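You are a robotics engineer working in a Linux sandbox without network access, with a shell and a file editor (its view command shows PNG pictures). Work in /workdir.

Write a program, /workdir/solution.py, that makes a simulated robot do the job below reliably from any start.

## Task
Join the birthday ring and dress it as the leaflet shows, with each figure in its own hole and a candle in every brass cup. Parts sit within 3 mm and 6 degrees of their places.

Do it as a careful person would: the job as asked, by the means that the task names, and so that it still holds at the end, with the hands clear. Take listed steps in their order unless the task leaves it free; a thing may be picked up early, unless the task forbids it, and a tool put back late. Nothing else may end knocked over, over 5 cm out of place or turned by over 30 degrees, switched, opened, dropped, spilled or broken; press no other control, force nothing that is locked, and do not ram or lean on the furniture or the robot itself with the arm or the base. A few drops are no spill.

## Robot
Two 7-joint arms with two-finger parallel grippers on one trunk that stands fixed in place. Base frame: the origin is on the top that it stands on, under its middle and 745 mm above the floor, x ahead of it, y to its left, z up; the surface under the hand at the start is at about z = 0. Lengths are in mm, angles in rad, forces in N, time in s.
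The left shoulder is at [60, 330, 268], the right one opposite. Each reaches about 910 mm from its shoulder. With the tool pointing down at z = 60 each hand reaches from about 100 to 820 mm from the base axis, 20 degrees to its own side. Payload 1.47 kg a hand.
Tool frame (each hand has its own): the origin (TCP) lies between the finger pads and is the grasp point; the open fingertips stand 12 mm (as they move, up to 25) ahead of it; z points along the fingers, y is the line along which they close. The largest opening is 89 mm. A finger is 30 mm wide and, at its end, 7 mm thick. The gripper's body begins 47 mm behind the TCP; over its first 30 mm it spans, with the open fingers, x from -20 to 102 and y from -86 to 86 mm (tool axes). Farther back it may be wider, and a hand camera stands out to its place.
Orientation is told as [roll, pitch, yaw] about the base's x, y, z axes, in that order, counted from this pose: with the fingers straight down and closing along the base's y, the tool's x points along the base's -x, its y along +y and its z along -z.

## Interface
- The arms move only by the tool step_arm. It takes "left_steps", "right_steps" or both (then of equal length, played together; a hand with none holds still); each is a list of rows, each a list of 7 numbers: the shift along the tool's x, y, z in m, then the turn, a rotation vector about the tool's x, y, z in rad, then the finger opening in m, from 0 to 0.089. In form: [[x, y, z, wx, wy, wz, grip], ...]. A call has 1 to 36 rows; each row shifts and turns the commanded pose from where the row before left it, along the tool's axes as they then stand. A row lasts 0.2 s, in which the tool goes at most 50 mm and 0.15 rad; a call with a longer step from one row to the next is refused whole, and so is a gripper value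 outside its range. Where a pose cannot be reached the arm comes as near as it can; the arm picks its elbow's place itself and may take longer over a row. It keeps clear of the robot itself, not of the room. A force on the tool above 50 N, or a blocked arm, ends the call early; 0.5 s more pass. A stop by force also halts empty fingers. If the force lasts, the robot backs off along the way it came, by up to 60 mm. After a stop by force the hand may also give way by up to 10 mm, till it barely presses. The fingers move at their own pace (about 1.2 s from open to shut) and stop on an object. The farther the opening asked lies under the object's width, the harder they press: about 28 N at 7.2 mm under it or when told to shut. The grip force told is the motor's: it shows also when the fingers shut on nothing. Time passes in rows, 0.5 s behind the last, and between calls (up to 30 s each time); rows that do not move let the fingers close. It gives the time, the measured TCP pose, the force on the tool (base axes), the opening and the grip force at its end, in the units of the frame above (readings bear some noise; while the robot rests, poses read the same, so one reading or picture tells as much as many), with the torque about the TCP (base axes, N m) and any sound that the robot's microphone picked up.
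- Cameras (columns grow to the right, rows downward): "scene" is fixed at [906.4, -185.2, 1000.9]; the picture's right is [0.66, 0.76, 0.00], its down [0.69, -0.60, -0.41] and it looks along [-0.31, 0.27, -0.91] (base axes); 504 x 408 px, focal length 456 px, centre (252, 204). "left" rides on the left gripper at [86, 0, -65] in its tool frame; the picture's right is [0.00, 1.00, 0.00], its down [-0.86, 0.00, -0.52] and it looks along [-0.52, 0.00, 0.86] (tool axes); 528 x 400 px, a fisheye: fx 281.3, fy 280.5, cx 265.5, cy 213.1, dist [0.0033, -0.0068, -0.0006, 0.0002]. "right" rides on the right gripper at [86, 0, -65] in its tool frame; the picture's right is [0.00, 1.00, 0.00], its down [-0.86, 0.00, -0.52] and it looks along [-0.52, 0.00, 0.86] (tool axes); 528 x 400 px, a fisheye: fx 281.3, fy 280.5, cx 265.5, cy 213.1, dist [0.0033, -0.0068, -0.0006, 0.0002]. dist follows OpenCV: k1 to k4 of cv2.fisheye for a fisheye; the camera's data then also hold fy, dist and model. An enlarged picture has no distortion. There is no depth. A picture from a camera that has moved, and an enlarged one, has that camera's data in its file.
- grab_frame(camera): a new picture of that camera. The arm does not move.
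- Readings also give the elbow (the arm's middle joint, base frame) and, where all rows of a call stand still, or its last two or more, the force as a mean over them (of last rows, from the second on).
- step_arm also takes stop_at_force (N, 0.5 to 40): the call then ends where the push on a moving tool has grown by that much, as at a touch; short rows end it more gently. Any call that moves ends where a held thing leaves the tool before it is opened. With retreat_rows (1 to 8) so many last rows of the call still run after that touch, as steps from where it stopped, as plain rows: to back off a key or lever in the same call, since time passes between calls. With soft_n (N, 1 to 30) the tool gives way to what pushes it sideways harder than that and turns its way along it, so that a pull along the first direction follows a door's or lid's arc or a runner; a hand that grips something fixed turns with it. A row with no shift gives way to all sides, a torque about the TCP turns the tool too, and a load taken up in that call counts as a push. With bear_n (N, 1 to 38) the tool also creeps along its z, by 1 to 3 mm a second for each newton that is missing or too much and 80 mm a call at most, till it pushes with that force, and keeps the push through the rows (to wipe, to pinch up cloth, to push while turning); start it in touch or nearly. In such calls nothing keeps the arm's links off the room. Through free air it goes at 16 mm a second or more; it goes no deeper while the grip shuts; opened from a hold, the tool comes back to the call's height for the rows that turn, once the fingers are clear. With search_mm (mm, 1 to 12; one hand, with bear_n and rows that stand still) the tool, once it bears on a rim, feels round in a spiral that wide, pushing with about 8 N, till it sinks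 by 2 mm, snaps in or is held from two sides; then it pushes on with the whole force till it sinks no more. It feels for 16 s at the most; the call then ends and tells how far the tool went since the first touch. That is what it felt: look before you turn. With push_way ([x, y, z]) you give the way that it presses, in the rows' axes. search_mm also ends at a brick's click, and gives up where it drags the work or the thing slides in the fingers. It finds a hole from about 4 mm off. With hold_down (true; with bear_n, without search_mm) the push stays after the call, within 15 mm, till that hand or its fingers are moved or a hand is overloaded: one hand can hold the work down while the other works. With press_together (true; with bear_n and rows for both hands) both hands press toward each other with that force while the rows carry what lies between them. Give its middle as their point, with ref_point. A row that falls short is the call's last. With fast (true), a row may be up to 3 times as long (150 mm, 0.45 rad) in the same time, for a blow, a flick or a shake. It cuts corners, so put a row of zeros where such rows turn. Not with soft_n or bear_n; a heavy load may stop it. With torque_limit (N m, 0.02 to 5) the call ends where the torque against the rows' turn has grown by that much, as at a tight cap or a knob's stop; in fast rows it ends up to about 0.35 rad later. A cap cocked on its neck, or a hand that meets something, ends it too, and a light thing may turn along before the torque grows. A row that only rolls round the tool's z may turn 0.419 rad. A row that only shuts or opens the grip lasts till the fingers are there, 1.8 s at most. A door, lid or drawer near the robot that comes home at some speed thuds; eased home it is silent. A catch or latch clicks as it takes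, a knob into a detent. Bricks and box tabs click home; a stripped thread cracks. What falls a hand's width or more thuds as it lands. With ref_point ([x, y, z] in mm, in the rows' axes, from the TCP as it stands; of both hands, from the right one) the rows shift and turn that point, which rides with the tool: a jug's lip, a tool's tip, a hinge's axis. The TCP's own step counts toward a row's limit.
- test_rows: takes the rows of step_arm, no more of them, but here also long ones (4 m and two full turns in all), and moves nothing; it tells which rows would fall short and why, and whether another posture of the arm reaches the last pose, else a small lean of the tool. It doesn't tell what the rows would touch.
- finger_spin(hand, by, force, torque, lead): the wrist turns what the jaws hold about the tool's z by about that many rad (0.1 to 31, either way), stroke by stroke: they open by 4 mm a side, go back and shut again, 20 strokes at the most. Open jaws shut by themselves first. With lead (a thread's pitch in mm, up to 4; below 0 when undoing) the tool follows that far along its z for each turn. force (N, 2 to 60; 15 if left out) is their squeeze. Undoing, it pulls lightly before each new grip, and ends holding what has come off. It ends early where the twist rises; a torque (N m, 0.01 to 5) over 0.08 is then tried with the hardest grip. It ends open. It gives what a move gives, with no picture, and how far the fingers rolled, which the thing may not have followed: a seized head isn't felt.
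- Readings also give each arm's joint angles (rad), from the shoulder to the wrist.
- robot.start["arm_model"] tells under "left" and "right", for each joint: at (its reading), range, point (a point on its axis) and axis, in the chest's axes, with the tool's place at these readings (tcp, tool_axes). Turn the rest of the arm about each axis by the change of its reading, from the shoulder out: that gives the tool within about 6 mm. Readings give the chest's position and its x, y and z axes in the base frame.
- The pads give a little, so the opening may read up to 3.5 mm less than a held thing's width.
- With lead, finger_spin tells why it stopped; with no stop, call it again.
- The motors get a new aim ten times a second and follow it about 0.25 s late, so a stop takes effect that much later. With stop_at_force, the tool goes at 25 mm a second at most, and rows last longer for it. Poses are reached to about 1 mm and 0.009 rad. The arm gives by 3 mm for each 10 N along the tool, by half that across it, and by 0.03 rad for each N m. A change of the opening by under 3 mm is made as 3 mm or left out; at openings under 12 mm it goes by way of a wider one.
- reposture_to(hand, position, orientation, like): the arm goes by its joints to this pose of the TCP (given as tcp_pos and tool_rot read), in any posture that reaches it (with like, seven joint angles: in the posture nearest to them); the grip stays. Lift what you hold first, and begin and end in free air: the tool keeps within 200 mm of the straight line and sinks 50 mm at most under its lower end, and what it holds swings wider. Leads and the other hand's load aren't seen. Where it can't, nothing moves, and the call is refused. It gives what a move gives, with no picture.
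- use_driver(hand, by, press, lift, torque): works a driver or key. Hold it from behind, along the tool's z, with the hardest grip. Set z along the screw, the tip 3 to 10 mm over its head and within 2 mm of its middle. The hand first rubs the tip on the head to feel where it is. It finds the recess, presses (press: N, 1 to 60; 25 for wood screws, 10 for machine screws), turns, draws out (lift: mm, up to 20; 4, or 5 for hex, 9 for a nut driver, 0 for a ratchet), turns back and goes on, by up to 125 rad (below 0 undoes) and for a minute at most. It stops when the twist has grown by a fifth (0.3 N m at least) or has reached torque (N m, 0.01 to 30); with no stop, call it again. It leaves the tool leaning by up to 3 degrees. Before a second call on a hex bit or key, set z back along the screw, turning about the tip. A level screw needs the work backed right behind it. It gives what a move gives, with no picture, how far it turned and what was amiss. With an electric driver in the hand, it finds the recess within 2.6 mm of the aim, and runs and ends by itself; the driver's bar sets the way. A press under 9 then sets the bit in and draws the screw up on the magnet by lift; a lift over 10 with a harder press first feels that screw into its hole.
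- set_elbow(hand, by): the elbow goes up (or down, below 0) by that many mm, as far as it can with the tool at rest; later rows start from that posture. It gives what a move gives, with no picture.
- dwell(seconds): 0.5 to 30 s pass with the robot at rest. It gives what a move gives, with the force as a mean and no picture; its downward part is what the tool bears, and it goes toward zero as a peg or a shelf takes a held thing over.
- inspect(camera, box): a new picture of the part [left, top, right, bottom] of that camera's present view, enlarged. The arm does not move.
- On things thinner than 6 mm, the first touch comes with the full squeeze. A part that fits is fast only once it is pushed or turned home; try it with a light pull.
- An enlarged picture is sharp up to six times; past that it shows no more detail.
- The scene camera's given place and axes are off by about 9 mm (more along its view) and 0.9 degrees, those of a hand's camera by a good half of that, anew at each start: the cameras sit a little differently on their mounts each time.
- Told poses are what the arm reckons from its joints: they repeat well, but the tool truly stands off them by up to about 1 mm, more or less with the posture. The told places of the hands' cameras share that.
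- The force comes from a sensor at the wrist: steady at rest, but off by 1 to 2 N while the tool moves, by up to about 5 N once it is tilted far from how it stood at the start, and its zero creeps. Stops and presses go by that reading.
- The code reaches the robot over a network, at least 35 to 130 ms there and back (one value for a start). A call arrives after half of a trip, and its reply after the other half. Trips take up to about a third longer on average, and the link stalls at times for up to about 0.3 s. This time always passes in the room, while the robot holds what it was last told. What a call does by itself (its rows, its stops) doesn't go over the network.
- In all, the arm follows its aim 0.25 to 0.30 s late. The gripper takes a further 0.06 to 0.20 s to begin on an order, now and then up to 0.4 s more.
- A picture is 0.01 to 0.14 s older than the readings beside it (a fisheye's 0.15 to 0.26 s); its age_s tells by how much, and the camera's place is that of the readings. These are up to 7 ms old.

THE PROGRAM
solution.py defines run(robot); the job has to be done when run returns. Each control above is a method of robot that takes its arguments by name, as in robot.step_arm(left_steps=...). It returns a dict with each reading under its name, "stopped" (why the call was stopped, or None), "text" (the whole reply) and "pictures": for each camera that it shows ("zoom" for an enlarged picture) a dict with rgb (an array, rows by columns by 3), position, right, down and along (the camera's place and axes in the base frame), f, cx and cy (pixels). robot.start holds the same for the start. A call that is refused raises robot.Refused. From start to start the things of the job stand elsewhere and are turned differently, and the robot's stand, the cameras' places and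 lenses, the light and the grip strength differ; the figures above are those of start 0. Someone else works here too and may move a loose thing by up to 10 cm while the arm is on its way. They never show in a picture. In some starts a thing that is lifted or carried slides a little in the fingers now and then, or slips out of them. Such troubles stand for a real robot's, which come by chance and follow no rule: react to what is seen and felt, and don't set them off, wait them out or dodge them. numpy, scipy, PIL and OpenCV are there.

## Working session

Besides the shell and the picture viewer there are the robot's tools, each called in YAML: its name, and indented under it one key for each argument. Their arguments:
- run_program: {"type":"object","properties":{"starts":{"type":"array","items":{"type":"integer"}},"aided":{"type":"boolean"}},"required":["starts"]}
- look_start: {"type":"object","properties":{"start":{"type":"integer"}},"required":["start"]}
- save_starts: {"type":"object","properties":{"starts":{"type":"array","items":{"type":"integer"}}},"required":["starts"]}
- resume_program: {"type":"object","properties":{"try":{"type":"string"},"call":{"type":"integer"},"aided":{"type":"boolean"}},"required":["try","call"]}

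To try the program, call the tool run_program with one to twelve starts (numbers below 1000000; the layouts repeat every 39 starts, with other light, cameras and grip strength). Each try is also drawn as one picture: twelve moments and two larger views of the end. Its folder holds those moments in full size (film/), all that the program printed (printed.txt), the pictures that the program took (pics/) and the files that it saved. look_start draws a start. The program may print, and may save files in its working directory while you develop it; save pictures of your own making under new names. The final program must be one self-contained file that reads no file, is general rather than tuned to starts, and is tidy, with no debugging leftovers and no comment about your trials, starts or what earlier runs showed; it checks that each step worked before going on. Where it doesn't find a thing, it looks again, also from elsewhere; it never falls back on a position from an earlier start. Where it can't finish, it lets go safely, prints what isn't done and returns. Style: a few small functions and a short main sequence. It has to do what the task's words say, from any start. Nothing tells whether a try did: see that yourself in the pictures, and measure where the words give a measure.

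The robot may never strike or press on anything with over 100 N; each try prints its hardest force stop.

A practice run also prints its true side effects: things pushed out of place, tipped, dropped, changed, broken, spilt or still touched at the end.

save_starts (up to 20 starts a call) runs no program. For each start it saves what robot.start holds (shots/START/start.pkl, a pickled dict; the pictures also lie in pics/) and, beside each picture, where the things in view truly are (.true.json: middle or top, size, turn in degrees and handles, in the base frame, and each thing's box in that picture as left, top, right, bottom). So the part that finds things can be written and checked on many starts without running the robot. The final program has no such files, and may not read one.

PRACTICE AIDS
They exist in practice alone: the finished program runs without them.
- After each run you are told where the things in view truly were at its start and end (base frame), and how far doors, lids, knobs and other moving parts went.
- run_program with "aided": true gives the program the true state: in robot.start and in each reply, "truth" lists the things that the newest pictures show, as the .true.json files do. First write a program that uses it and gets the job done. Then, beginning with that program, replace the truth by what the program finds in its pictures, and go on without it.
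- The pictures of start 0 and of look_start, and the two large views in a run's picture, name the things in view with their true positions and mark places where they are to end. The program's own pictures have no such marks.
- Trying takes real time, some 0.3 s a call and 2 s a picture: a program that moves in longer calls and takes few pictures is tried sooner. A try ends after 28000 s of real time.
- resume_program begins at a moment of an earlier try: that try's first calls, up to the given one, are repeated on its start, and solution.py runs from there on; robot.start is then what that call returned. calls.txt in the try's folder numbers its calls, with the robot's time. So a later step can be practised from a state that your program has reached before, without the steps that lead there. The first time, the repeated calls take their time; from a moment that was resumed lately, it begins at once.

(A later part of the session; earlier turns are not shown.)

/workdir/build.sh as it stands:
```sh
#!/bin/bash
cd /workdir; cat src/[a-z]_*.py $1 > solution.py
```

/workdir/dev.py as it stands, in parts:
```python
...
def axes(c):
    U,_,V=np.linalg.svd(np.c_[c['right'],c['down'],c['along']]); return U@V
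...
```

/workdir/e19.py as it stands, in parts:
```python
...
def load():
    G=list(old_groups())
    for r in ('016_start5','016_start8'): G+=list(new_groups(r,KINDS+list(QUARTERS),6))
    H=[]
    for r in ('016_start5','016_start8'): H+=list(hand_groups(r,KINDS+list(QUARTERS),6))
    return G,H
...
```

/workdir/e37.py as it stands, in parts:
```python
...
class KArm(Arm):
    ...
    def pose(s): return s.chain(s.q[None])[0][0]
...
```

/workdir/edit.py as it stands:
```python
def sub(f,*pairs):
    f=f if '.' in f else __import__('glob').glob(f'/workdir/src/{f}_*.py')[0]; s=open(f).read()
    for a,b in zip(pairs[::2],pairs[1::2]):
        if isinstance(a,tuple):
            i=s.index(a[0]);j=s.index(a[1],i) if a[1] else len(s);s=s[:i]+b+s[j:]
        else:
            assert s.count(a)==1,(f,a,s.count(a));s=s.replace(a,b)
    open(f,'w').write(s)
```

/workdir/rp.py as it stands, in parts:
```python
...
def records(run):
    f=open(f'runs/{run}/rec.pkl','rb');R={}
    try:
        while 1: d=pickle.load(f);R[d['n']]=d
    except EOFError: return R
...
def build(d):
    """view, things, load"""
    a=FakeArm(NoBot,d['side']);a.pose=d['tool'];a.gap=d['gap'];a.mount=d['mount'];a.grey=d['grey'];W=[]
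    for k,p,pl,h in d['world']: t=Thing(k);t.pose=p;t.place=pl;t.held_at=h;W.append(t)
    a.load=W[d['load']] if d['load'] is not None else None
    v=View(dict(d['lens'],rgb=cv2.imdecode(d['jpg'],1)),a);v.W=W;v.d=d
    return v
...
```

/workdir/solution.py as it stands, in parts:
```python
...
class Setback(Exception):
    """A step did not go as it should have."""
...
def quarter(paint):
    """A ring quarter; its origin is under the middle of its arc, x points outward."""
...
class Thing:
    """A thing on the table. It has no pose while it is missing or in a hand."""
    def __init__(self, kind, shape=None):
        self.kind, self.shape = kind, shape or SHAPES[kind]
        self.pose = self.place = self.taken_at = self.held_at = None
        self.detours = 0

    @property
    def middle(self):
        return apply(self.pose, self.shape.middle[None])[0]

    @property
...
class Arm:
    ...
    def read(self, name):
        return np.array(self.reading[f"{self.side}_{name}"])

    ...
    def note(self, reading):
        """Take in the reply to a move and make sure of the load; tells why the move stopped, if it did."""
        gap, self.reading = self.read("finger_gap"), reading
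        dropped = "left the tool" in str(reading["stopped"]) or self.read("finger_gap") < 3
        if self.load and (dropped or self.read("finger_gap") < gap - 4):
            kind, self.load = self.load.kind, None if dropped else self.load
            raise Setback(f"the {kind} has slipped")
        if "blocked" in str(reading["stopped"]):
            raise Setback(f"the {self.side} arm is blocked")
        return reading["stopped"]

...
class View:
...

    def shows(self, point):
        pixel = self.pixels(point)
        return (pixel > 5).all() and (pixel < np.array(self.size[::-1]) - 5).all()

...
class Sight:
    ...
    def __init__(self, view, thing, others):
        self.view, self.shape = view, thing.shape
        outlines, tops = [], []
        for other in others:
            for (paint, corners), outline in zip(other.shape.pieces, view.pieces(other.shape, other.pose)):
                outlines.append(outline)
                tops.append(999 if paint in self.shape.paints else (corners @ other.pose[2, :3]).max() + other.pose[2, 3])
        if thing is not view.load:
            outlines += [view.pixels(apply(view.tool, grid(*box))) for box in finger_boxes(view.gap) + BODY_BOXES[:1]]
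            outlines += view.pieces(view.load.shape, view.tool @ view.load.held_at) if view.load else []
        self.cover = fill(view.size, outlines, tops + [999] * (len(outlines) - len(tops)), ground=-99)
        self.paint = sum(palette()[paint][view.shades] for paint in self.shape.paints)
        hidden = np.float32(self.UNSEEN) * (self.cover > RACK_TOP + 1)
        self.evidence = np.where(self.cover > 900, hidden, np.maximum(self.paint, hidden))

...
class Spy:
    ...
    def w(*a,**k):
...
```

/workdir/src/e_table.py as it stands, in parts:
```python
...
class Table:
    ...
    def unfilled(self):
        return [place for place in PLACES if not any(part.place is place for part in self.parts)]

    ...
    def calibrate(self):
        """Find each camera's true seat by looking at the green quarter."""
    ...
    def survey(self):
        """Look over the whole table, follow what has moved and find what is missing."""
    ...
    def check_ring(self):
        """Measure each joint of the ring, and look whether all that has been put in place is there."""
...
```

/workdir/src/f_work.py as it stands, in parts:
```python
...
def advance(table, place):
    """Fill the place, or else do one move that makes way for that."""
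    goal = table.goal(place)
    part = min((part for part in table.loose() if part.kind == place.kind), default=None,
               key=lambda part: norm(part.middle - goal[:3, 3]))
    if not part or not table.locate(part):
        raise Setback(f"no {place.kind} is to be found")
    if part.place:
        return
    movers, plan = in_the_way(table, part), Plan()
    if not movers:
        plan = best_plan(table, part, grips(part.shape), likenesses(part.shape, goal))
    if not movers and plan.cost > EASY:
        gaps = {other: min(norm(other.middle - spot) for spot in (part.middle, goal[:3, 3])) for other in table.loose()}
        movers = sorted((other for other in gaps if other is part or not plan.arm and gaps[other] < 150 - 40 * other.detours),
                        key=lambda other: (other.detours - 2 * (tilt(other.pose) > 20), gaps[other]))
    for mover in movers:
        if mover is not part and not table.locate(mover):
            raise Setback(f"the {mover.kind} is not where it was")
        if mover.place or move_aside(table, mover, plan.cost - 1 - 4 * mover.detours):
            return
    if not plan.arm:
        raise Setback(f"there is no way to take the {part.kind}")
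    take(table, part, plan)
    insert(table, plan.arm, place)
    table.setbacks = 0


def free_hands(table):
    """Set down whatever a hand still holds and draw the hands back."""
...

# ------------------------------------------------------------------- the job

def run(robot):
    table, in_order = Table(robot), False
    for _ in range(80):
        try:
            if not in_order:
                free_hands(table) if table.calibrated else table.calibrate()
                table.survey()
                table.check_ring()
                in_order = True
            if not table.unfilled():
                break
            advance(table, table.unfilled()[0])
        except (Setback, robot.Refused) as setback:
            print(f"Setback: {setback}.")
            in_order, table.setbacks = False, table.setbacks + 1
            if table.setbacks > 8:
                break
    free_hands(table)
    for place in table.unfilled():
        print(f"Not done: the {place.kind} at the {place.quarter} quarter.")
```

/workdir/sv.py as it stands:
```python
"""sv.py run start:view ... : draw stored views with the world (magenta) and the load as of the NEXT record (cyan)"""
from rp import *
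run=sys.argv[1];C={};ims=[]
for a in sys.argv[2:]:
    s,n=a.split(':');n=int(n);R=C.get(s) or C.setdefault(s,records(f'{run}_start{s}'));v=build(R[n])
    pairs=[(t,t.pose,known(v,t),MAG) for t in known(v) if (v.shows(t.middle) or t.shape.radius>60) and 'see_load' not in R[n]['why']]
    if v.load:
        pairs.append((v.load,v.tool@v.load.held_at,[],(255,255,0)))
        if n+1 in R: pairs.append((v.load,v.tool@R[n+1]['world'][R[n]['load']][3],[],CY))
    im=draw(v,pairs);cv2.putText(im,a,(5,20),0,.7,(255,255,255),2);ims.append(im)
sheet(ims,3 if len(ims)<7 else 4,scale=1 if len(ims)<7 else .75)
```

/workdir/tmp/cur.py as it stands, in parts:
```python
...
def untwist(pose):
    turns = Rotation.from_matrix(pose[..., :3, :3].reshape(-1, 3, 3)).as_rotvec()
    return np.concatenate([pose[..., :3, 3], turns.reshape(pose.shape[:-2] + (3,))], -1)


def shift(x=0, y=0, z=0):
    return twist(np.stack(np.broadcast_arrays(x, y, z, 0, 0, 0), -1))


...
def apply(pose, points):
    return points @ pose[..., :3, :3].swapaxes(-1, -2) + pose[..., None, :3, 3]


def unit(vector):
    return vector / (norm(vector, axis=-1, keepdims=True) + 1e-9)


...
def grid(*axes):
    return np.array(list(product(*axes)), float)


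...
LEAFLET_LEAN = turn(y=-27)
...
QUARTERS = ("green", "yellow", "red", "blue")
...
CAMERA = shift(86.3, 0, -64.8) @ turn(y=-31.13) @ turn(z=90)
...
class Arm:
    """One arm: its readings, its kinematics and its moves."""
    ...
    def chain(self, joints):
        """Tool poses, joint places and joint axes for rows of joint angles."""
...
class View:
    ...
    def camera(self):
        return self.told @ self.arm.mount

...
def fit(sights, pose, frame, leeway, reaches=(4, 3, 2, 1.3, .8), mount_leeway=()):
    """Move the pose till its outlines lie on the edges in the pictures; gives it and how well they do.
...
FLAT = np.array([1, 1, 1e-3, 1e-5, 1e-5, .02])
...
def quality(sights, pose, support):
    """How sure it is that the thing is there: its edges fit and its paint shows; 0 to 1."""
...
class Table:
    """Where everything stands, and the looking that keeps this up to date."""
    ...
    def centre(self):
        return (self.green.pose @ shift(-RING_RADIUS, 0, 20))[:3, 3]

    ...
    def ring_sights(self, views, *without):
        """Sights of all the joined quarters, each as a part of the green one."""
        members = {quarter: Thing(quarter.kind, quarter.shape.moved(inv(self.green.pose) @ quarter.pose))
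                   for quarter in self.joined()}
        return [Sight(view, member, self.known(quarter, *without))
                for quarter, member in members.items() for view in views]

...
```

View /workdir/tmp/a.png

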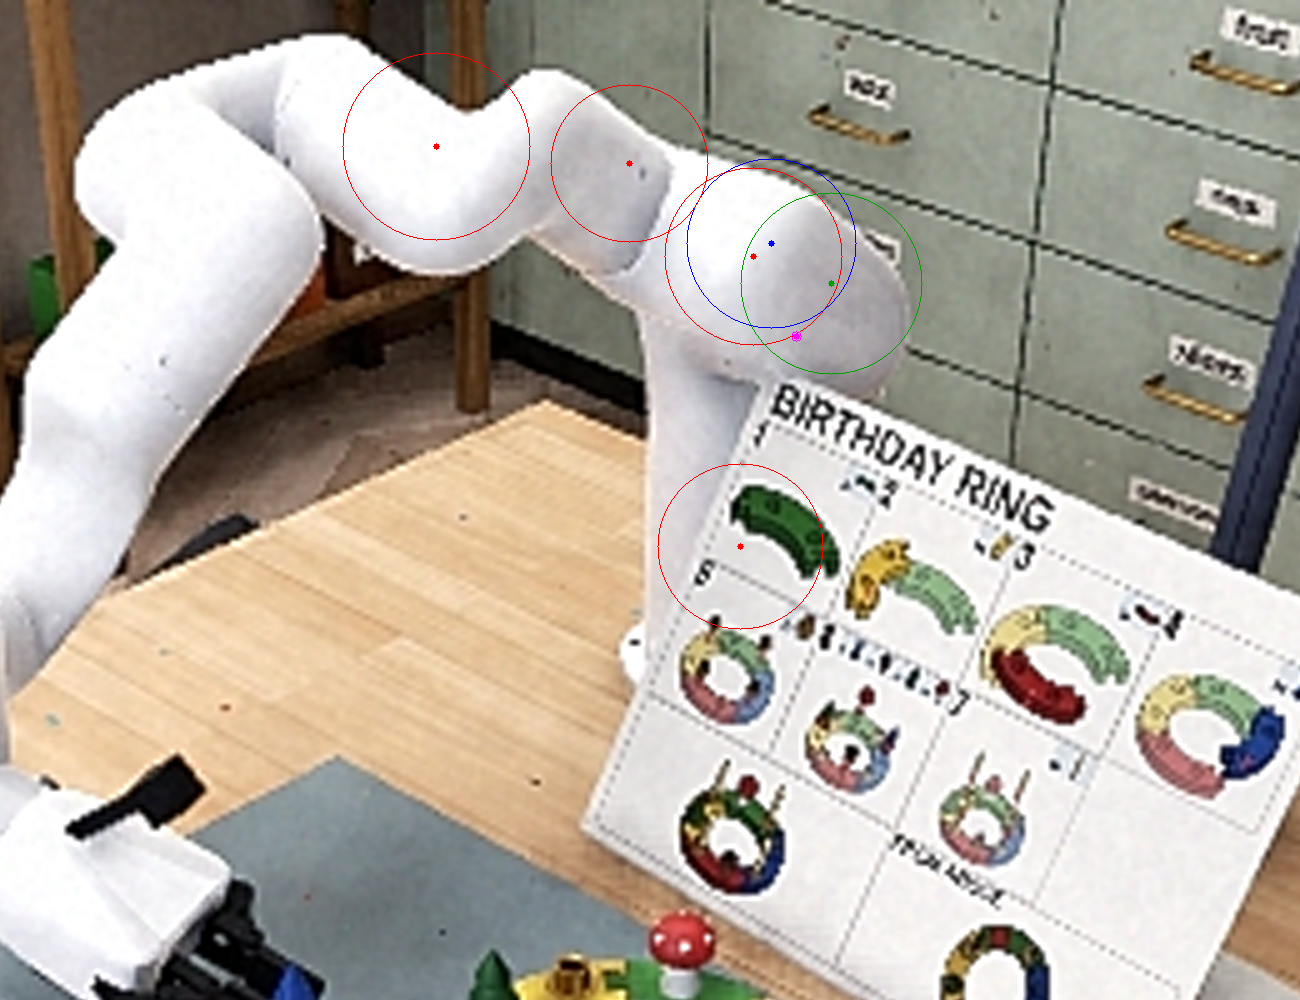

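```bash
cd /workdir && export OMP_NUM_THREADS=1 && cat > e59.py <<'E'
from rp import *
import os
A=[Arm(NoBot,'left'),Arm(NoBot,'right')];o=[]
def dist(arm,j,edge):
    t,p,x=arm.chain(j[None]);side=-np.sign(arm.pivots[0,1])*x[:,1];up=unit(p[:,2]-p[:,0])
    return [round(norm(p[:,0]+b*side+a*up-edge,axis=1).min()) for a,b in((0,70),(55,62))]
for run in sorted(os.listdir('runs')):
    if run[:3] not in('020','023','025','027','028','029'): continue
    R=records(run);L=R[max(R)]['world'][1][1];edge=apply(L@LEAFLET_LEAN,grid([0],range(-210,211,10),[297]))
    for k in (0,1):
        b=min((min(dist(A[k],d['joints'][k],edge)),n,dist(A[k],d['joints'][k],edge),d['joints'][k][:2].round(2).tolist()) for n,d in R.items())
        o.append((b,run,k))
    if run=='029_start182': print('contact',dist(A[1],np.array([0.038, 0.906, -0.216, 1.429, 1.129, 1.731, -2.485]),edge))
for x in sorted(o)[:16]: print(x)
E
python3 e59.py; grep -h "blocked" runs/0*/log.txt | cut -c1-220 | head; python3 - <<'E'
import cv2,glob,numpy as np
f=sorted(glob.glob('/workdir/runs/029_start182/film/*'));print(len(f))
ims=[cv2.imread(x) for x in f[:12]]
ims=[i for i in ims if i.shape==ims[0].shape][:6]
cv2.imwrite('/workdir/tmp/a.png',np.vstack([np.hstack(ims[:3]),np.hstack(ims[3:6])]))
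E
```

```text
  1338 c566 v151    step_arm {'bear_n': 7} stopped: stopped in row 3 (left hand): the arm was blocked (forearm on something outside); the commanded pose is now the measured one [555.8, -140.0, 74.3] [-0.1, 0.1, -0.1] 27.
  1340 c567 v151    step_arm {'bear_n': 7} stopped: stopped in row 6 (left hand): the arm was blocked (forearm on something outside); the commanded pose is now the measured one [557.7, -145.7, 76.0] [-0.3, -0.2, 0.1] 27.
  1341 c568 v151    step_arm {'bear_n': 7} stopped: stopped in row 6 (left hand): the arm was blocked (forearm on something outside); the commanded pose is now the measured one [559.7, -152.8, 78.4] [-0.7, -0.3, -0.3] 27
  1343 c569 v151    step_arm {'bear_n': 7} stopped: stopped in row 7 (left hand): the arm was blocked (forearm on something outside); the commanded pose is now the measured one [562.4, -159.3, 80.9] [-0.4, -0.1, -0.6] 27
  1356 c578 v153    step_arm {'bear_n': 7} stopped: stopped in row 4 (left hand): the arm was blocked (forearm on something outside); the commanded pose is now the measured one [554.3, -138.6, 67.7] [-0.5, -0.2, 0.0] 27.
  1357 c579 v153    step_arm {'bear_n': 7} stopped: stopped in row 6 (left hand): the arm was blocked (forearm on something outside); the commanded pose is now the measured one [556.5, -144.0, 68.8] [-0.8, -0.5, -0.6] 27
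  1359 c580 v153    step_arm {'bear_n': 7} stopped: stopped in row 6 (left hand): the arm was blocked (forearm on something outside); the commanded pose is now the measured one [558.2, -149.2, 70.7] [-0.8, 0.6, -1.2] 27.
  1361 c581 v153    step_arm {'bear_n': 7} stopped: stopped in row 8 (left hand): the arm was blocked (forearm on something outside); the commanded pose is now the measured one [560.8, -156.2, 72.7] [-0.6, -0.1, -0.5] 27
  1538 c651 v171    step_arm {} stopped: stopped in row 5 (right hand): the arm was blocked (upper arm on something outside); the commanded pose is now the measured one [592.5, -176.0, 91.7] [0.2, 0.1, -0.5] 25.2 
  1538 c651 v171 !! SETBACK in step the right arm is blocked q=0.72
12Traceback (most recent call last):
  File "/workdir/e59.py", line 11, in <module>
    b=min((min(dist(A[k],d['joints'][k],edge)),n,dist(A[k],d['joints'][k],edge),d['joints'][k][:2].round(2).tolist()) for n,d in R.items())
  File "/workdir/e59.py", line 11, in <genexpr>
    b=min((min(dist(A[k],d['joints'][k],edge)),n,dist(A[k],d['joints'][k],edge),d['joints'][k][:2].round(2).tolist()) for n,d in R.items())
                         ~^^^^^^^^^^
KeyError: 'joints'
```

View /workdir/tmp/a.png

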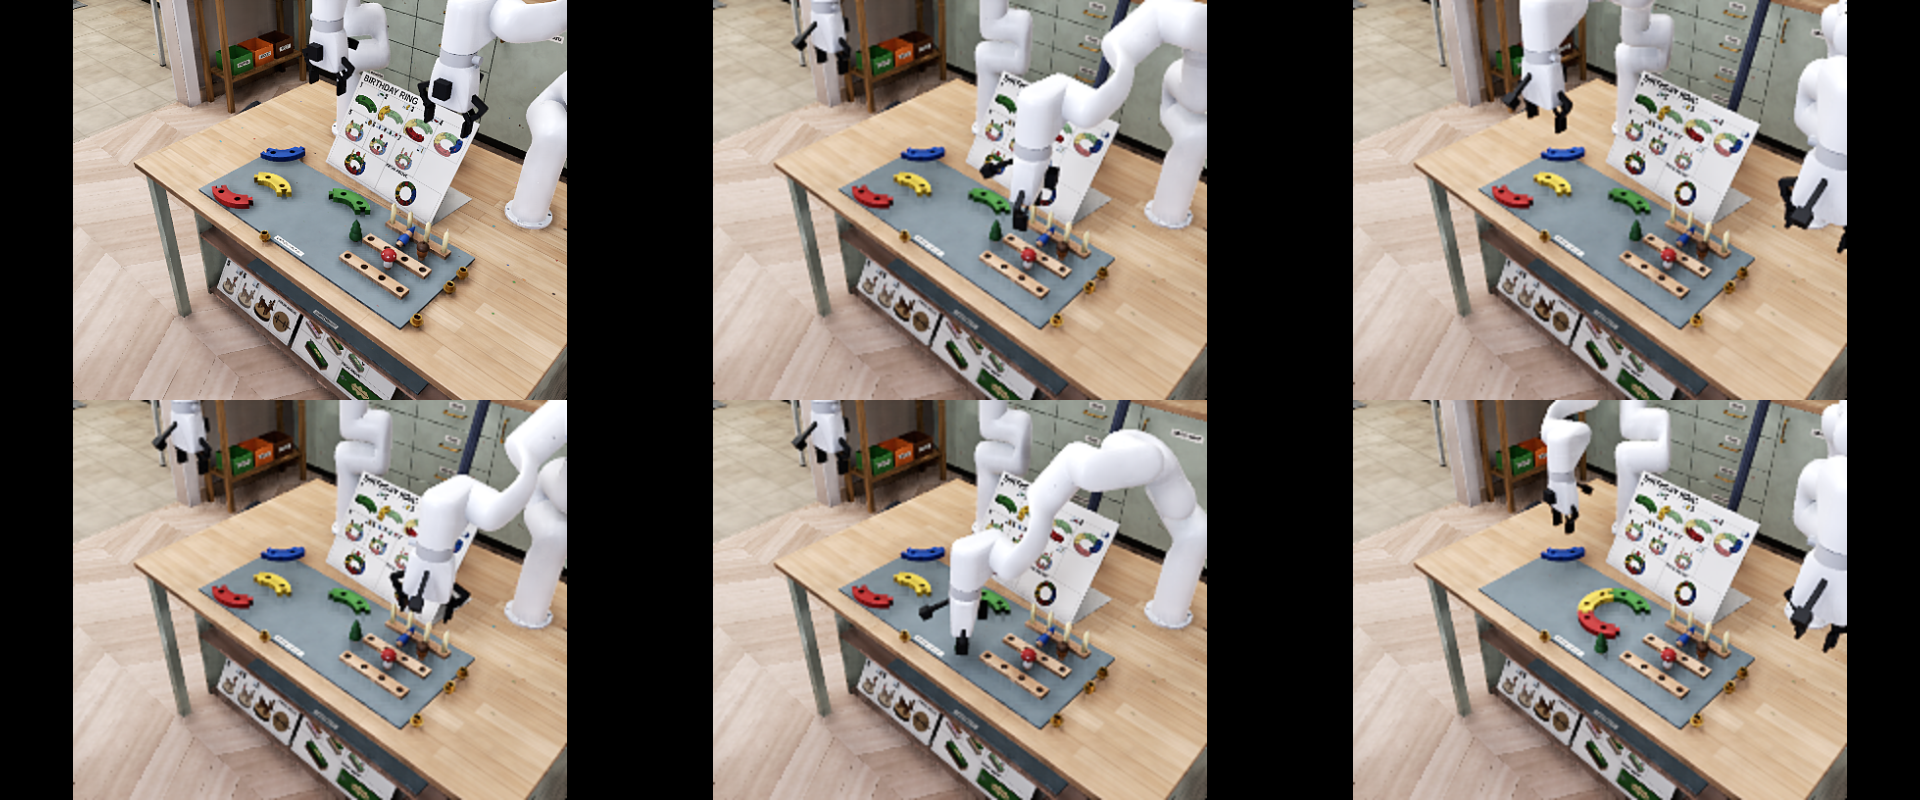

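```bash
cd /workdir && export OMP_NUM_THREADS=1 && sed -i "s/('020','023'/('023'/; s/side=-np.sign(arm.pivots\[0,1\])\*x\[:,1\]/side=x[:,1]/" e59.py && python3 e59.py
```

```text
contact [77, 54]
((71, 47, [84, 71], [0.14, 0.64]), '029_start182', 1)
((78, 39, [103, 78], [1.09, 0.77]), '029_start167', 0)
((83, 38, [113, 83], [0.11, 0.86]), '023_start103', 1)
((85, 74, [117, 85], [1.11, 0.83]), '023_start112', 0)
((86, 35, [101, 86], [1.26, 0.57]), '029_start194', 0)
((86, 109, [107, 86], [0.36, 0.67]), '029_start169', 1)
((87, 95, [113, 87], [1.17, 0.73]), '027_start112', 0)
((92, 76, [129, 92], [0.89, 0.96]), '028_start112', 0)
((93, 64, [119, 93], [0.54, 0.74]), '025_start138', 1)
((95, 38, [124, 95], [0.41, 0.78]), '025_start148', 1)
((103, 15, [103, 127], [0.12, -0.2]), '029_start168', 1)
((107, 39, [130, 107], [-0.03, 0.67]), '023_start107', 1)
((107, 61, [117, 107], [0.21, 0.44]), '029_start157', 1)
((108, 50, [144, 108], [0.14, 0.88]), '025_start147', 1)
((110, 43, [126, 110], [-0.03, 0.53]), '025_start153', 1)
((111, 60, [150, 111], [0.28, 0.94]), '027_start107', 1)
```

```bash
cd /workdir && export OMP_NUM_THREADS=1 && python3 - <<'E'
from edit import sub
sub('b','''        self.load = None
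        model''','''        self.load = None
        self.leaflet_edge = np.zeros((1, 3))
        model''',
'''            effort += np.where(stuck,''','''            housing = pivots[:, 0] + 62 * axes[:, 1] + 55 * unit(pivots[:, 2] - pivots[:, 0])
            stuck |= norm(housing[:, None] - self.leaflet_edge, axis=2).min(1) < 66
            effort += np.where(stuck,''',
'''# keeps the shoulder's housing off the leaflet, and the elbow bent''','''# keeps the shoulder's housing turned back, and the elbow bent''')
sub('e','''        if self.green.pose is None:
''','''        for arm in self.arms:
            arm.leaflet_edge = apply(self.leaflet.pose @ LEAFLET_LEAN, grid([0], range(-210, 211, 20), [297]))
        if self.green.pose is None:
''')
E
./build.sh dev_trace.py; python3 -c "import solution"; cat e37.py; grep -A3 -B12 "SETBACK" runs/029_start163/log.txt | cut -c1-200
```

```text
"""stress test of the planner: kinematic arms, random toppled parts.  e37.py seed0 seed1 [layouts]"""
from e12 import *
import cur,traceback
from multiprocessing import Pool
from scipy.optimize import least_squares
LY=pickle.load(open('tmp/lying.pkl','rb'))
class Bot:
    class Refused(Exception): pass
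    def __init__(s,st): s.start=st
class KArm(Arm):
    def read(s,n): return s.q if n=='joint angles' else s.gap
    @property
    def pose(s): return s.chain(s.q[None])[0][0]
    def goto(s,pose):
        for _ in range(3):
            tool,piv,ax=s.chain(s.q[None]);e=np.r_[(pose-tool[0])[:3,3]/300,untwist(pose@inv(tool[0]))[3:]]
            J=np.concatenate([np.cross(ax[0],tool[0,:3,3]-piv[0])/300,ax[0]],1)
            s.q=s.q+J@np.linalg.solve(J.T@J+1e-5*np.eye(6),e)
    def move(s,way,pace=40,**g):
        for there in way:
            here=s.pose;ch=untwist(inv(here)@there);n=int(max(norm(ch[:3])/40,norm(ch[3:])/.125))+1
            for p in here@twist(np.linspace(0,1,n+1)[1:,None]*ch): s.goto(p)
            if (c:=s.T.H.clearance(link_points(s.chain(s.q[None])[1]))[0])<-12: s.T.out.append(f'LINK{c:.0f}')
            if norm((s.pose-there)[:3,3])>6 or (s.q<s.limits[:,0]).any() or (s.q>s.limits[:,1]).any(): s.T.out.append(f'SHORT{s.q.round(1)}');return 'it fell short'
    def rest(s,h):
        if abs(s.q-HOME).max()>.3: s.T.rests+=bool(s.load)
        s.q=HOME-[.1,0,-.1,0,0,0,0]
    def set_grip(s,g): s.grip=g;s.gap=g
def topple(T,p,r,near,R=100):
    H=T.heights(p)
    for _ in range(300):
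        rest=p.shape.rests[r.integers(len(p.shape.rests))] if r.random()<.3 else p.shape.rests[-1]
        a=r.uniform(0,6.28);d=R*r.random()**.5
        pose=shift(near[0]+d*np.cos(a),near[1]+d*np.sin(a))@turn(z=r.uniform(0,360))@rest
        pts=apply(pose,np.r_[p.shape.corners,p.shape.cloud]);u=H.under(pts)
        if u.max()<=9 and u.min()==u.max() and pts[:,0].max()<T.board.pose[0,3]+185: p.pose=shift(z=u.max())@pose;return
def world(s,seed):
    r=np.random.default_rng(seed*100+s);T=Table(Bot(pickle.load(open(f'shots/{s}/start.pkl','rb'))));W=truthworld(s);T.out=[];T.rests=0
    for a in T.arms: a.__class__=KArm;a.q=HOME-[.1,0,-.1,0,0,0,0];a.gap=89;a.T=T
    T.board.pose=W[0].pose;T.green.pose=W[1].pose;T.leaflet.pose=W[0].pose@shift(-195)
    for t in W[2:]:
        if t.kind=='leaflet': T.leaflet.pose=t.pose;continue
        p=next(p for p in T.parts if p.kind==t.kind and p.pose is None);p.pose=t.pose
        if t.shape.is_round and t.tilt>3:
            p.pose=shift(*t.centre)@turn(z=r.uniform(0,360))@turn(y=t.tilt)@shift(*-t.shape.middle)
        if (s,t.kind) in LY and t.tilt>15: p.pose=LY[s,t.kind]
    for p in T.parts:
        if p.pose is None:
            p.pose=T.board.pose@shift(-105,144+54*r.integers(4),10);topple(T,p,r,p.middle)
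    return T,r
def one(job):
    s,seed=job;T,r=world(s,seed);out=T.out;t0=time.time();cur.rng=np.random.default_rng(seed)
    T.H=Heights([T.board,T.leaflet])
    todo={T.parts[i] for i in r.choice(np.arange(1,16),3)} if seed else set()
    def take(T,p,plan):
        a=plan.arm;a.grip=plan.width+PLAY;T.go(a,plan.tool,50);a.move([plan.tool]);a.move([raised(plan.tool,HOVER)]);a.grip=0
        a.gap=plan.width;a.load=p;p.held_at=plan.held_at@shift(*r.normal(0,.5,3));p.was=f'{tilt(p.pose):.0f}@{p.middle[0]:.0f},{p.middle[1]:.0f}';p.pose=None;T.plan=plan
    def fin(T,arm,goals,tag):
        tool=best_tool(T,arm,goals);T.go(arm,tool,HOVER);arm.move([tool]);arm.move([shift(z=HOVER)@tool]);p=arm.load;p.pose=tool@p.held_at;arm.load=None;pl=T.plan;arm.set_grip(arm.gap+11)
        if tag or pl.cost>7: out.append(f"{tag}{p.kind[:3]}{p.was}{'>%.0f'%tilt(p.pose) if tag else ''}{arm.side[0].upper()}:{pl.cost:.0f}({tilt(pl.tool@DOWN):.0f},{tilt(tool@DOWN):.0f})")
        return p
    def insert(T,arm,place): fin(T,arm,likenesses(arm.load.shape,T.goal(place)),'').place=place
    def locate(p):
        if p in todo:
            todo.remove(p);topple(T,p,r,p.middle if r.random()<.6 else T.centre(),100 if r.random()<.7 else 200)
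        T.look(p.middle,200,3);return True
    cur.snap=lambda arm,*a:types.SimpleNamespace(camera=arm.pose@CAMERA)
    cur.take=take;cur.insert=insert;cur.set_down=lambda T,arm,b:fin(T,arm,b,'m-');T.locate=locate
    for k in range(45):
        if not T.unfilled(): break
        try: advance(T,T.unfilled()[0])
        except Setback as e:
            out.append(f'!!{e}');T.setbacks+=1
            pickle.dump(dict(world=[(t.kind,t.pose,bool(t.place),t.held_at) for t in [T.board,T.leaflet,*T.parts]]),open(f'tmp/w_{s}_{seed}.pkl','wb'))
            for a in T.arms:
                if a.load: p=a.load;p.pose=a.pose@p.held_at;topple(T,p,r,p.middle,200);a.load=None
                a.rest(None)
            if T.setbacks>3: break
    return f"{'FAIL' if T.unfilled() else 'ok'} {s}/{seed} {time.time()-t0:.0f}s via{T.rests} "+' '.join(out)
if __name__=='__main__':
    for o in Pool(2).imap(one,[(int(s),k) for k in range(int(sys.argv[1]),int(sys.argv[2])) for s in sys.argv[3:] or range(39)]): print(o,flush=True)
  1108 c477 v120   pressed True [-0.1, -0.8, 1.0]
  1108 c477 v120   draw toadstool green skew 1.02 moved [0.0, 0.0, 0.0]
  1132 c490 v123   ring 3 [2.4, 0.0, 0.2, -0.0, -0.0, 0.5] q=0.93
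  1132 c490 v123   fills True toadstool green [0.0, -0.3, 0.8] t0 h-0.0 q=0.89 [err [0.4, -0.0, 1.0] true tilt 0]
  1132 c490 v123 == advance fir yellow
  1160 c500 v126   locate fir [575.7, -185.5, 28.7] t100 h-174.6 q=0.94 [err [0.8, -0.0, -0.3] true tilt 100]
  1160 c500 v126   plan fir 24 left cost 10.9 lean 50 phi -50 w27.4 d[-3.  0. 28.] 1s
  1160 c500 v126    move_aside
  1160 c500 v126   no plan fir 80 limit 6 0s
  1160 c500 v126   no plan fir 80 limit -5 0s
  1178 c508 v127   took fir [-2.1, 0.5, -0.0, 0.0, -0.0, -0.0] q=0.78 gap 26.9
  1197 c515 v128   load [-1.9, 0.2, -0.3, -0.2, 0.7, 0.2] s=0.79 gap 26.9 [err [-2.6, -0.1, -0.7] true tilt 0]
  1198 c517 v129 !! SETBACK in follow_ring the ring is not where it was q=0.00
  1198 c517 v129    put_away
  1209 c519 v129    step_arm {'stop_at_force': 3} stopped: stopped in row 12 (left hand): the force on the tool changed by as much as was asked; the commanded pose now lies on the row's line, as far a
  1322 c559 v143   find fir [588.3, -295.8, 28.9] t101 h101.8 [err [0.3, -0.4, -0.5] true tilt 100]
```

```bash
cd /workdir && export OMP_NUM_THREADS=1 && grep -A16 "SETBACK" runs/029_start163/log.txt | cut -c1-160 | tail -14; python3 sv.py 029 163:127 163:128 163:129
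```

```text
  1322 c559 v143   find fir [588.3, -295.8, 28.9] t101 h101.8 [err [0.3, -0.4, -0.5] true tilt 100]
  1322 c559 v143 survey 20s board [574.9, 0.7, -0.0] t0 h0.1 leaflet [377.2, 1.9, -0.0] t0 h0.2
  1347 c570 v146   ring 3 [1.5, -0.6, -0.1, -0.0, 0.0, 0.0] q=0.92
  1347 c570 v146 == advance fir yellow
  1366 c579 v149   locate fir [588.2, -295.5, 28.8] t100 h-89.2 q=0.95 [err [0.2, -0.0, -0.2] true tilt 100]
  1366 c579 v149   plan fir 24 left cost 11.0 lean 60 phi -40 w27.4 d[-4.  0. 29.] 2s
  1366 c579 v149    move_aside
  1366 c579 v149   no plan fir 80 limit 6 0s
  1366 c579 v149   no plan fir 80 limit -5 0s
  1366 c579 v149   no plan fir 80 limit -19 0s
  1385 c587 v150   took fir [-2.2, 0.8, -0.0, -0.0, -0.0, -0.0] q=0.77 gap 26.9
  1393 c590 v151   load [-2.9, -0.0, 0.5, -0.0, -0.2, -0.0] s=0.73 gap 26.9 [err [-1.1, 0.4, -0.2] true tilt 0]
  1394 c592 v152   ring 1 [-1.4, 0.8, -0.3, 0.0, 0.0, -0.5] q=0.92
  1396 c595 v153   load [-0.3, -0.1, 0.5, -0.1, -0.0, 0.0] s=0.74 gap 26.9 [err [-1.0, 0.3, -0.6] true tilt 0]
```

View /workdir/tmp/a.png

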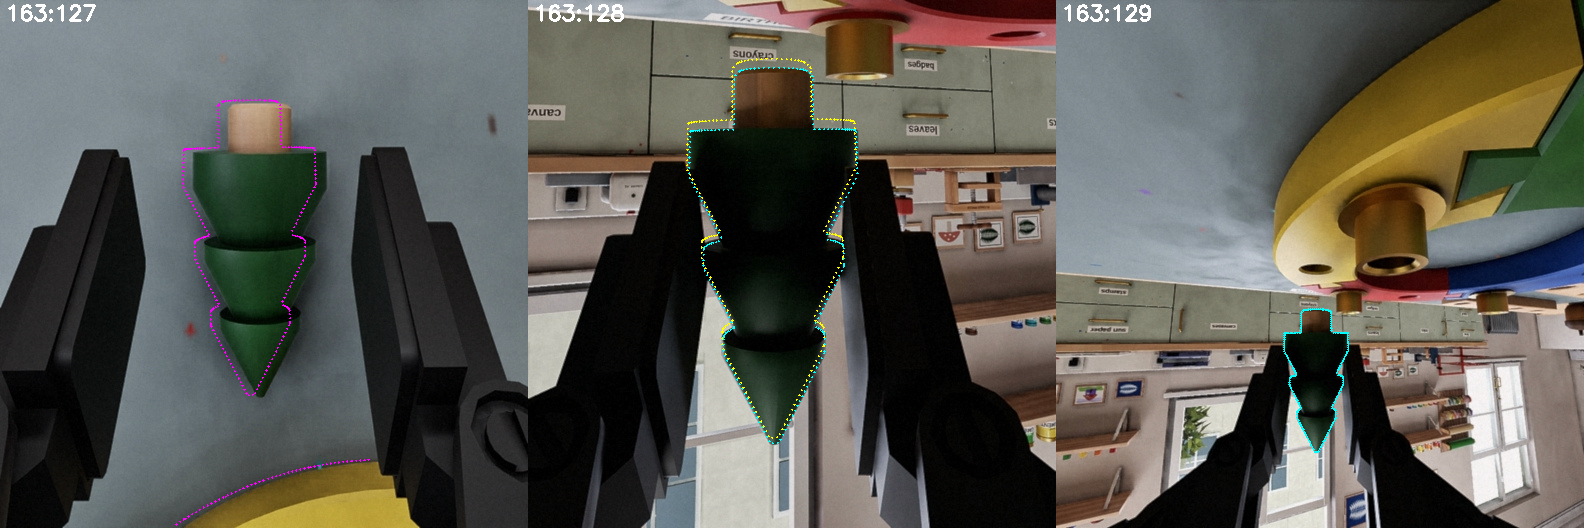

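```bash
cd /workdir && export OMP_NUM_THREADS=1 && cat > e60.py <<'E'
from rp import *
import os
def test(run,n,R):
    v=build(R[n]);T=Table(NoBot);W=v.W;T.board,T.leaflet,*T.parts=W;T.quarters=dict(zip(QUARTERS,T.parts));T.green=T.parts[0]
    s=T.ring_sights([v]);p,sup=fit(s,T.green.pose,shift(*T.centre()),3*FLAT+[0,0,.3,0,0,0],(8,5,3,2,1.3,.8))
    F=shift(*T.centre());print(run,n,'cam z %.0f'%v.camera[2,3],'along z %.2f'%v.camera[2,2],'covered %.2f'%(s[1%len(s)].cover>100).mean(),'q %.2f'%quality(s,p,sup),(untwist(inv(F)@p@inv(T.green.pose)@F)*[1,1,1,57,57,57]).round(1))
for run in sorted(os.listdir('runs')):
    if run[:3] in('023','025','029'):
        R=records(run)
        for n,d in R.items():
            if 'line_up' in d['why'] and 'see_load' not in d['why'] and (d['tool']@CAMERA)[2,2]>-.55: test(run,n,R)
E
python3 e60.py; python3 - <<'E'
from edit import sub
sub('c','''        for other in others:
''','''        for other in (other for other in others if (other.middle - view.camera[:3, 3]) @ view.camera[:3, 2] > 0):
''')
E
echo; python3 e60.py
```

```text
023_start100 151 cam z 69 along z -0.16 covered 0.16 q 0.78 [ 1.3 -0.9  0.  -0.  -0.   0.1]
023_start100 153 cam z 66 along z -0.14 covered 0.15 q 0.81 [-0.2  0.  -0.2 -0.   0.  -0.6]
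023_start100 155 cam z 68 along z -0.14 covered 0.15 q 0.38 [-2.  -1.6 -0.4 -0.   0.  -0. ]
023_start100 178 cam z 90 along z -0.33 covered 0.20 q 0.91 [ 0.6 -1.6  0.5 -0.   0.   0.3]
023_start105 157 cam z 71 along z -0.14 covered 0.19 q 0.82 [-2.2 -2.4 -0.3  0.  -0.  -1.5]
023_start105 159 cam z 71 along z -0.15 covered 0.19 q 0.79 [-0.   0.2 -0.2  0.  -0.  -1.4]
023_start105 161 cam z 72 along z -0.15 covered 0.19 q 0.79 [-0.1  0.1  0.1  0.  -0.  -0.8]
023_start105 184 cam z 72 along z -0.15 covered 0.25 q 0.88 [-1.2 -1.4  0.   0.   0.   0.3]
023_start111 129 cam z 70 along z -0.16 covered 0.15 q 0.86 [-1.8 -0.8 -0.  -0.  -0.  -0.4]
023_start111 131 cam z 78 along z -0.21 covered 0.15 q 0.87 [-0.4 -0.   0.2 -0.  -0.   0.5]
029_start163 129 cam z 66 along z -0.15 covered 0.20 q 0.00 [ 0.  0.  0.  0. -0.  0.]
029_start163 152 cam z 88 along z -0.32 covered 0.19 q 0.92 [-1.4  0.8 -0.3  0.   0.  -0.4]
029_start163 154 cam z 87 along z -0.32 covered 0.20 q 0.93 [ 0.1 -0.  -0.  -0.   0.  -0.3]
029_start169 110 cam z 71 along z -0.16 covered 0.24 q 0.87 [ 0.2 -0.1 -0.1 -0.   0.   0.1]
029_start175 129 cam z 96 along z -0.32 covered 0.21 q 0.91 [-2.7 -1.1  0.3 -0.   0.   0.9]
029_start182 194 cam z 82 along z -0.15 covered 0.17 q 0.89 [ 0.8  0.1  0.5 -0.   0.   0.1]

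023_start100 151 cam z 69 along z -0.16 covered 0.16 q 0.78 [ 1.3 -0.9  0.  -0.  -0.   0.1]
023_start100 153 cam z 66 along z -0.14 covered 0.15 q 0.81 [-0.2  0.  -0.2 -0.   0.  -0.6]
023_start100 155 cam z 68 along z -0.14 covered 0.15 q 0.38 [-2.  -1.6 -0.4 -0.   0.  -0. ]
023_start100 178 cam z 90 along z -0.33 covered 0.20 q 0.91 [ 0.6 -1.6  0.5 -0.   0.   0.3]
023_start105 157 cam z 71 along z -0.14 covered 0.19 q 0.82 [-2.2 -2.4 -0.3  0.  -0.  -1.5]
023_start105 159 cam z 71 along z -0.15 covered 0.19 q 0.79 [-0.   0.2 -0.2  0.  -0.  -1.4]
023_start105 161 cam z 72 along z -0.15 covered 0.19 q 0.79 [-0.1  0.1  0.1  0.  -0.  -0.8]
023_start105 184 cam z 72 along z -0.15 covered 0.25 q 0.88 [-1.2 -1.4  0.   0.   0.   0.3]
023_start111 129 cam z 70 along z -0.16 covered 0.15 q 0.86 [-1.8 -0.8 -0.  -0.  -0.  -0.4]
023_start111 131 cam z 78 along z -0.21 covered 0.15 q 0.87 [-0.4 -0.   0.2 -0.  -0.   0.5]
029_start163 129 cam z 66 along z -0.15 covered 0.14 q 0.78 [-3.8 -0.   0.2  0.   0.   0.1]
029_start163 152 cam z 88 along z -0.32 covered 0.19 q 0.92 [-1.4  0.8 -0.3  0.   0.  -0.4]
029_start163 154 cam z 87 along z -0.32 covered 0.20 q 0.93 [ 0.1 -0.  -0.  -0.   0.  -0.3]
029_start169 110 cam z 71 along z -0.16 covered 0.24 q 0.87 [ 0.2 -0.1 -0.1 -0.   0.   0.1]
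029_start175 129 cam z 96 along z -0.32 covered 0.21 q 0.91 [-2.7 -1.1  0.3 -0.   0.   0.9]
029_start182 194 cam z 82 along z -0.15 covered 0.17 q 0.89 [ 0.8  0.1  0.5 -0.   0.   0.1]
```

```bash
cd /workdir && export OMP_NUM_THREADS=1 && python3 - <<'E'
from edit import sub
sub('e37.py',"    for p in T.parts:\n        if p.pose is None:","    for a in T.arms: a.leaflet_edge=apply(T.leaflet.pose@LEAFLET_LEAN,grid([0],range(-210,211,20),[297]))\n    for p in T.parts:\n        if p.pose is None:")
E
timeout 560 python3 e37.py 0 2 26 11 13 21 38 34 12 31 36 1 2>&1 | cut -c1-250
```

```text
ok 26/0 38s via1 m-fir0@481,60>0L:1(0,0) m-gno70@396,160>93R:2(20,3) gno93@589,-250L:11(33,60)
ok 11/0 33s via0 m-fir0@440,131>0L:1(0,0)
ok 13/0 32s via0 fir51@290,52L:9(1,50)
ok 21/0 33s via0 m-blu0@591,-27>0R:1(0,0)
ok 38/0 42s via0 m-cup0@488,52>0L:1(0,0) m-gno94@473,430>0L:9(64,30)
ok 34/0 41s via1 m-fir0@403,-159>0L:1(0,0) m-cup0@442,7>0L:1(0,0)
ok 12/0 30s via0 
ok 31/0 33s via1 
ok 36/0 32s via0 
ok 1/0 47s via2 !!the left hand did not get there: there is no way m-cup110@502,585>63L:8(40,7)
ok 26/1 49s via2 m-fir0@481,60>0L:1(0,0) m-cup110@547,-292>63R:6(10,37) cup63@376,-300R:8(13,50) m-gno70@396,160>0R:14(0,70)
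ok 11/1 56s via0 m-fir0@440,131>0L:1(0,0) m-can0@370,194>0L:1(0,0) m-toa0@415,255>0L:1(0,0) m-can0@370,248>0L:1(0,0) !!there is no way to take the blue m-blu0@428,97>0L:11(2,2) m-cup110@606,76>63L:7(30,17)
ok 13/1 32s via0 fir51@290,52L:9(1,50)
ok 21/1 38s via0 m-blu0@591,-27>0R:1(0,0) m-cup110@449,-30>63L:6(10,37) m-fir100@410,291>100L:6(15,0) fir100@582,-64L:12(50,50)
ok 38/1 43s via2 m-cup110@459,25>63R:6(10,37) cup63@472,-186R:7(53,10) m-cup110@589,209>63L:12(43,7) m-gno93@445,7>0R:12(23,70)
ok 34/1 57s via1 m-fir0@403,-159>0L:1(0,0) m-cup0@442,7>0L:1(0,0) m-gno93@452,-36>93R:3(3,3) gno93@589,18R:13(63,30) m-can0@370,202>0L:1(0,0) !!there is no way to take the candle m-can90@466,-69>90R:8(2,2) can90@583,-181R:9(40,50) !!there is no way t
ok 12/1 24s via0 
ok 31/1 42s via0 m-cup110@488,-178>63R:6(10,37) m-fir100@263,379>100L:3(10,10) fir100@587,76R:11(50,50)
ok 36/1 29s via0 can90@436,245L:12(40,50)
ok 1/1 31s via1 m-cup110@510,136>63R:7(40,7) cup63@408,395L:7(63,0) m-aco84@403,331>84L:8(16,6)
```

```bash
cd /workdir && export OMP_NUM_THREADS=1 && grep -l CRASH runs/02[2-9]_*/log.txt; python3 - <<'E'
from edit import sub
import re
sub('a','''        self.detours = 0

''','''        self.detours = 0

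    def __str__(self):
        return f"{self.kind} quarter" if self.kind in QUARTERS else self.kind

''')
sub('b','''            kind, self.load = self.load.kind, None if dropped else self.load
            raise Setback(f"the {kind} has slipped")''','''            part, self.load = self.load, None if dropped else self.load
            raise Setback(f"the {part} has slipped")''')
sub('c','''        outlines, tops = [], []
        for other in (other for other in others if (other.middle - view.camera[:3, 3]) @ view.camera[:3, 2] > 0):
''','''        outlines, tops = [], []
        for other in filter(view.faces, others):
''','''    def shows(self, point):''','''    def faces(self, thing):
        return (thing.middle - self.camera[:3, 3]) @ self.camera[:3, 2] > 0

    def shows(self, point):''')
for f in ('src/e_table.py','src/f_work.py'):
    s=open(f).read();s=re.sub(r'\{(part|mover|arm\.load)\.kind\}',r'{\1}',s);s=s.replace('{place.kind}','{Thing(place.kind)}');open(f,'w').write(s)
sub('f',('# ------------------------------------------------------------------- the job',''),'''# ------------------------------------------------------------------- the job

MOST_MOVES, MOST_SETBACKS_IN_A_ROW = 80, 8


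def take_stock(table):
    """Find out how everything stands, at the start and after each setback."""
    if table.calibrated:
        free_hands(table)
    else:
        table.calibrate()
    table.survey()
    table.check_ring()


def run(robot):
    table, up_to_date = Table(robot), False
    for _ in range(MOST_MOVES):
        try:
            if not up_to_date:
                take_stock(table)
                up_to_date = True
            if not table.unfilled():
                break
            advance(table, table.unfilled()[0])
        except (Setback, robot.Refused) as setback:
            print(f"Setback: {setback}.")
            up_to_date, table.setbacks = False, table.setbacks + 1
            if table.setbacks > MOST_SETBACKS_IN_A_ROW:
                break
    with suppress(Setback, robot.Refused):
        free_hands(table)
    for place in table.unfilled():
        print(f"Not done: the {Thing(place.kind)} at the {place.quarter} quarter.")
''')
E
./build.sh; python3 -c "import solution"; python3 - <<'E'
import ast,re,collections
s=open('/workdir/solution.py').read();L=s.split('\n');print(len(L))
for i,l in enumerate(L):
    if len(l)>120: print(i+1,len(l),l.strip()[:70])
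t=ast.parse(s);w=collections.Counter(re.findall(r'\w+',s))
names=set()
for n in ast.walk(t):
    if isinstance(n,(ast.FunctionDef,ast.ClassDef)): names.add(n.name)
    if isinstance(n,ast.Name): names.add(n.id)
    if isinstance(n,ast.alias): names.add(n.asname or n.name)
    if isinstance(n,ast.arg): names.add(n.arg)
    if isinstance(n,ast.Attribute) and isinstance(n.ctx,ast.Store): names.add(n.attr)
print('once:',[n for n in names if w[n]==1 and n not in dir(__builtins__)])
print(sorted(((n.end_lineno-n.lineno+1,n.name) for n in ast.walk(t) if isinstance(n,ast.FunctionDef)),reverse=True)[:8])
E
grep -n "#" solution.py | grep -v "# ---"; grep -n "Setback(f" solution.py | cut -c1-130
```

```text
runs/026_start107/log.txt
runs/026_start112/log.txt
1401
172 123 for y in range(-210, 210, 70) for low, high in pairwise(np.linspace(0,
533 122 return local[..., :2] * scale[..., None] * [lens["f"], lens.get("fy", 
603 122 tops.append(999 if paint in self.shape.paints else (corners @ other.po
793 122 nearest = sorted((sight for sight in sights if sight.view.shows(spot))
1123 124 """The best way under a cost limit for one arm to take the part by one
1126 124 ways = [(dislike + rng.uniform(0, .2 + table.setbacks / 2), held_at, w
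1330 126 movers = sorted((other for other in gaps if other is part or not plan.
once: ['__str__', 'run']
[(31, 'fit'), (26, 'advance'), (23, 'see_load'), (23, 'find_large_things'), (23, 'best_plan'), (22, 'take'), (21, 'quarter'), (21, 'follow')]
190:# The leaflet's steps in their order: what goes where, counted from which quarter, and how deep.
349:        low[[0, 3]] = -.2, .45  # keeps the shoulder's housing turned back, and the elbow bent
485:# A colour is log(R / G), log(G * G / (R * B)) and log brightness, less the board's grey.
486:# Each paint has one or more shades, each with its mean and its spread.
395:            raise Setback(f"the {part} has slipped")
397:            raise Setback(f"the {self.side} arm is blocked")
452:            raise Setback(f"the {self.side} hand did not get there: {stopped}")
943:                raise Setback(f"the {arm.side} camera cannot make out the green quarter")
1042:                    raise Setback(f"the {part} is gone from its place")
1157:        raise Setback(f"the {part} is not where it was")
1162:            raise Setback(f"the hand met something on its way to the {part}")
1166:        raise Setback(f"the fingers did not shut on the {part}")
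1192:        raise Setback(f"the {part} has shifted in the fingers")
1201:        raise Setback(f"there is no way to set the {arm.load} down")
1215:    raise Setback(f"the {arm.load} does not come into line with its place")
1274:    raise Setback(f"the {part} does not go into its place")
1322:        raise Setback(f"no {Thing(place.kind)} is to be found")
1334:            raise Setback(f"the {mover} is not where it was")
1338:        raise Setback(f"there is no way to take the {part}")
```

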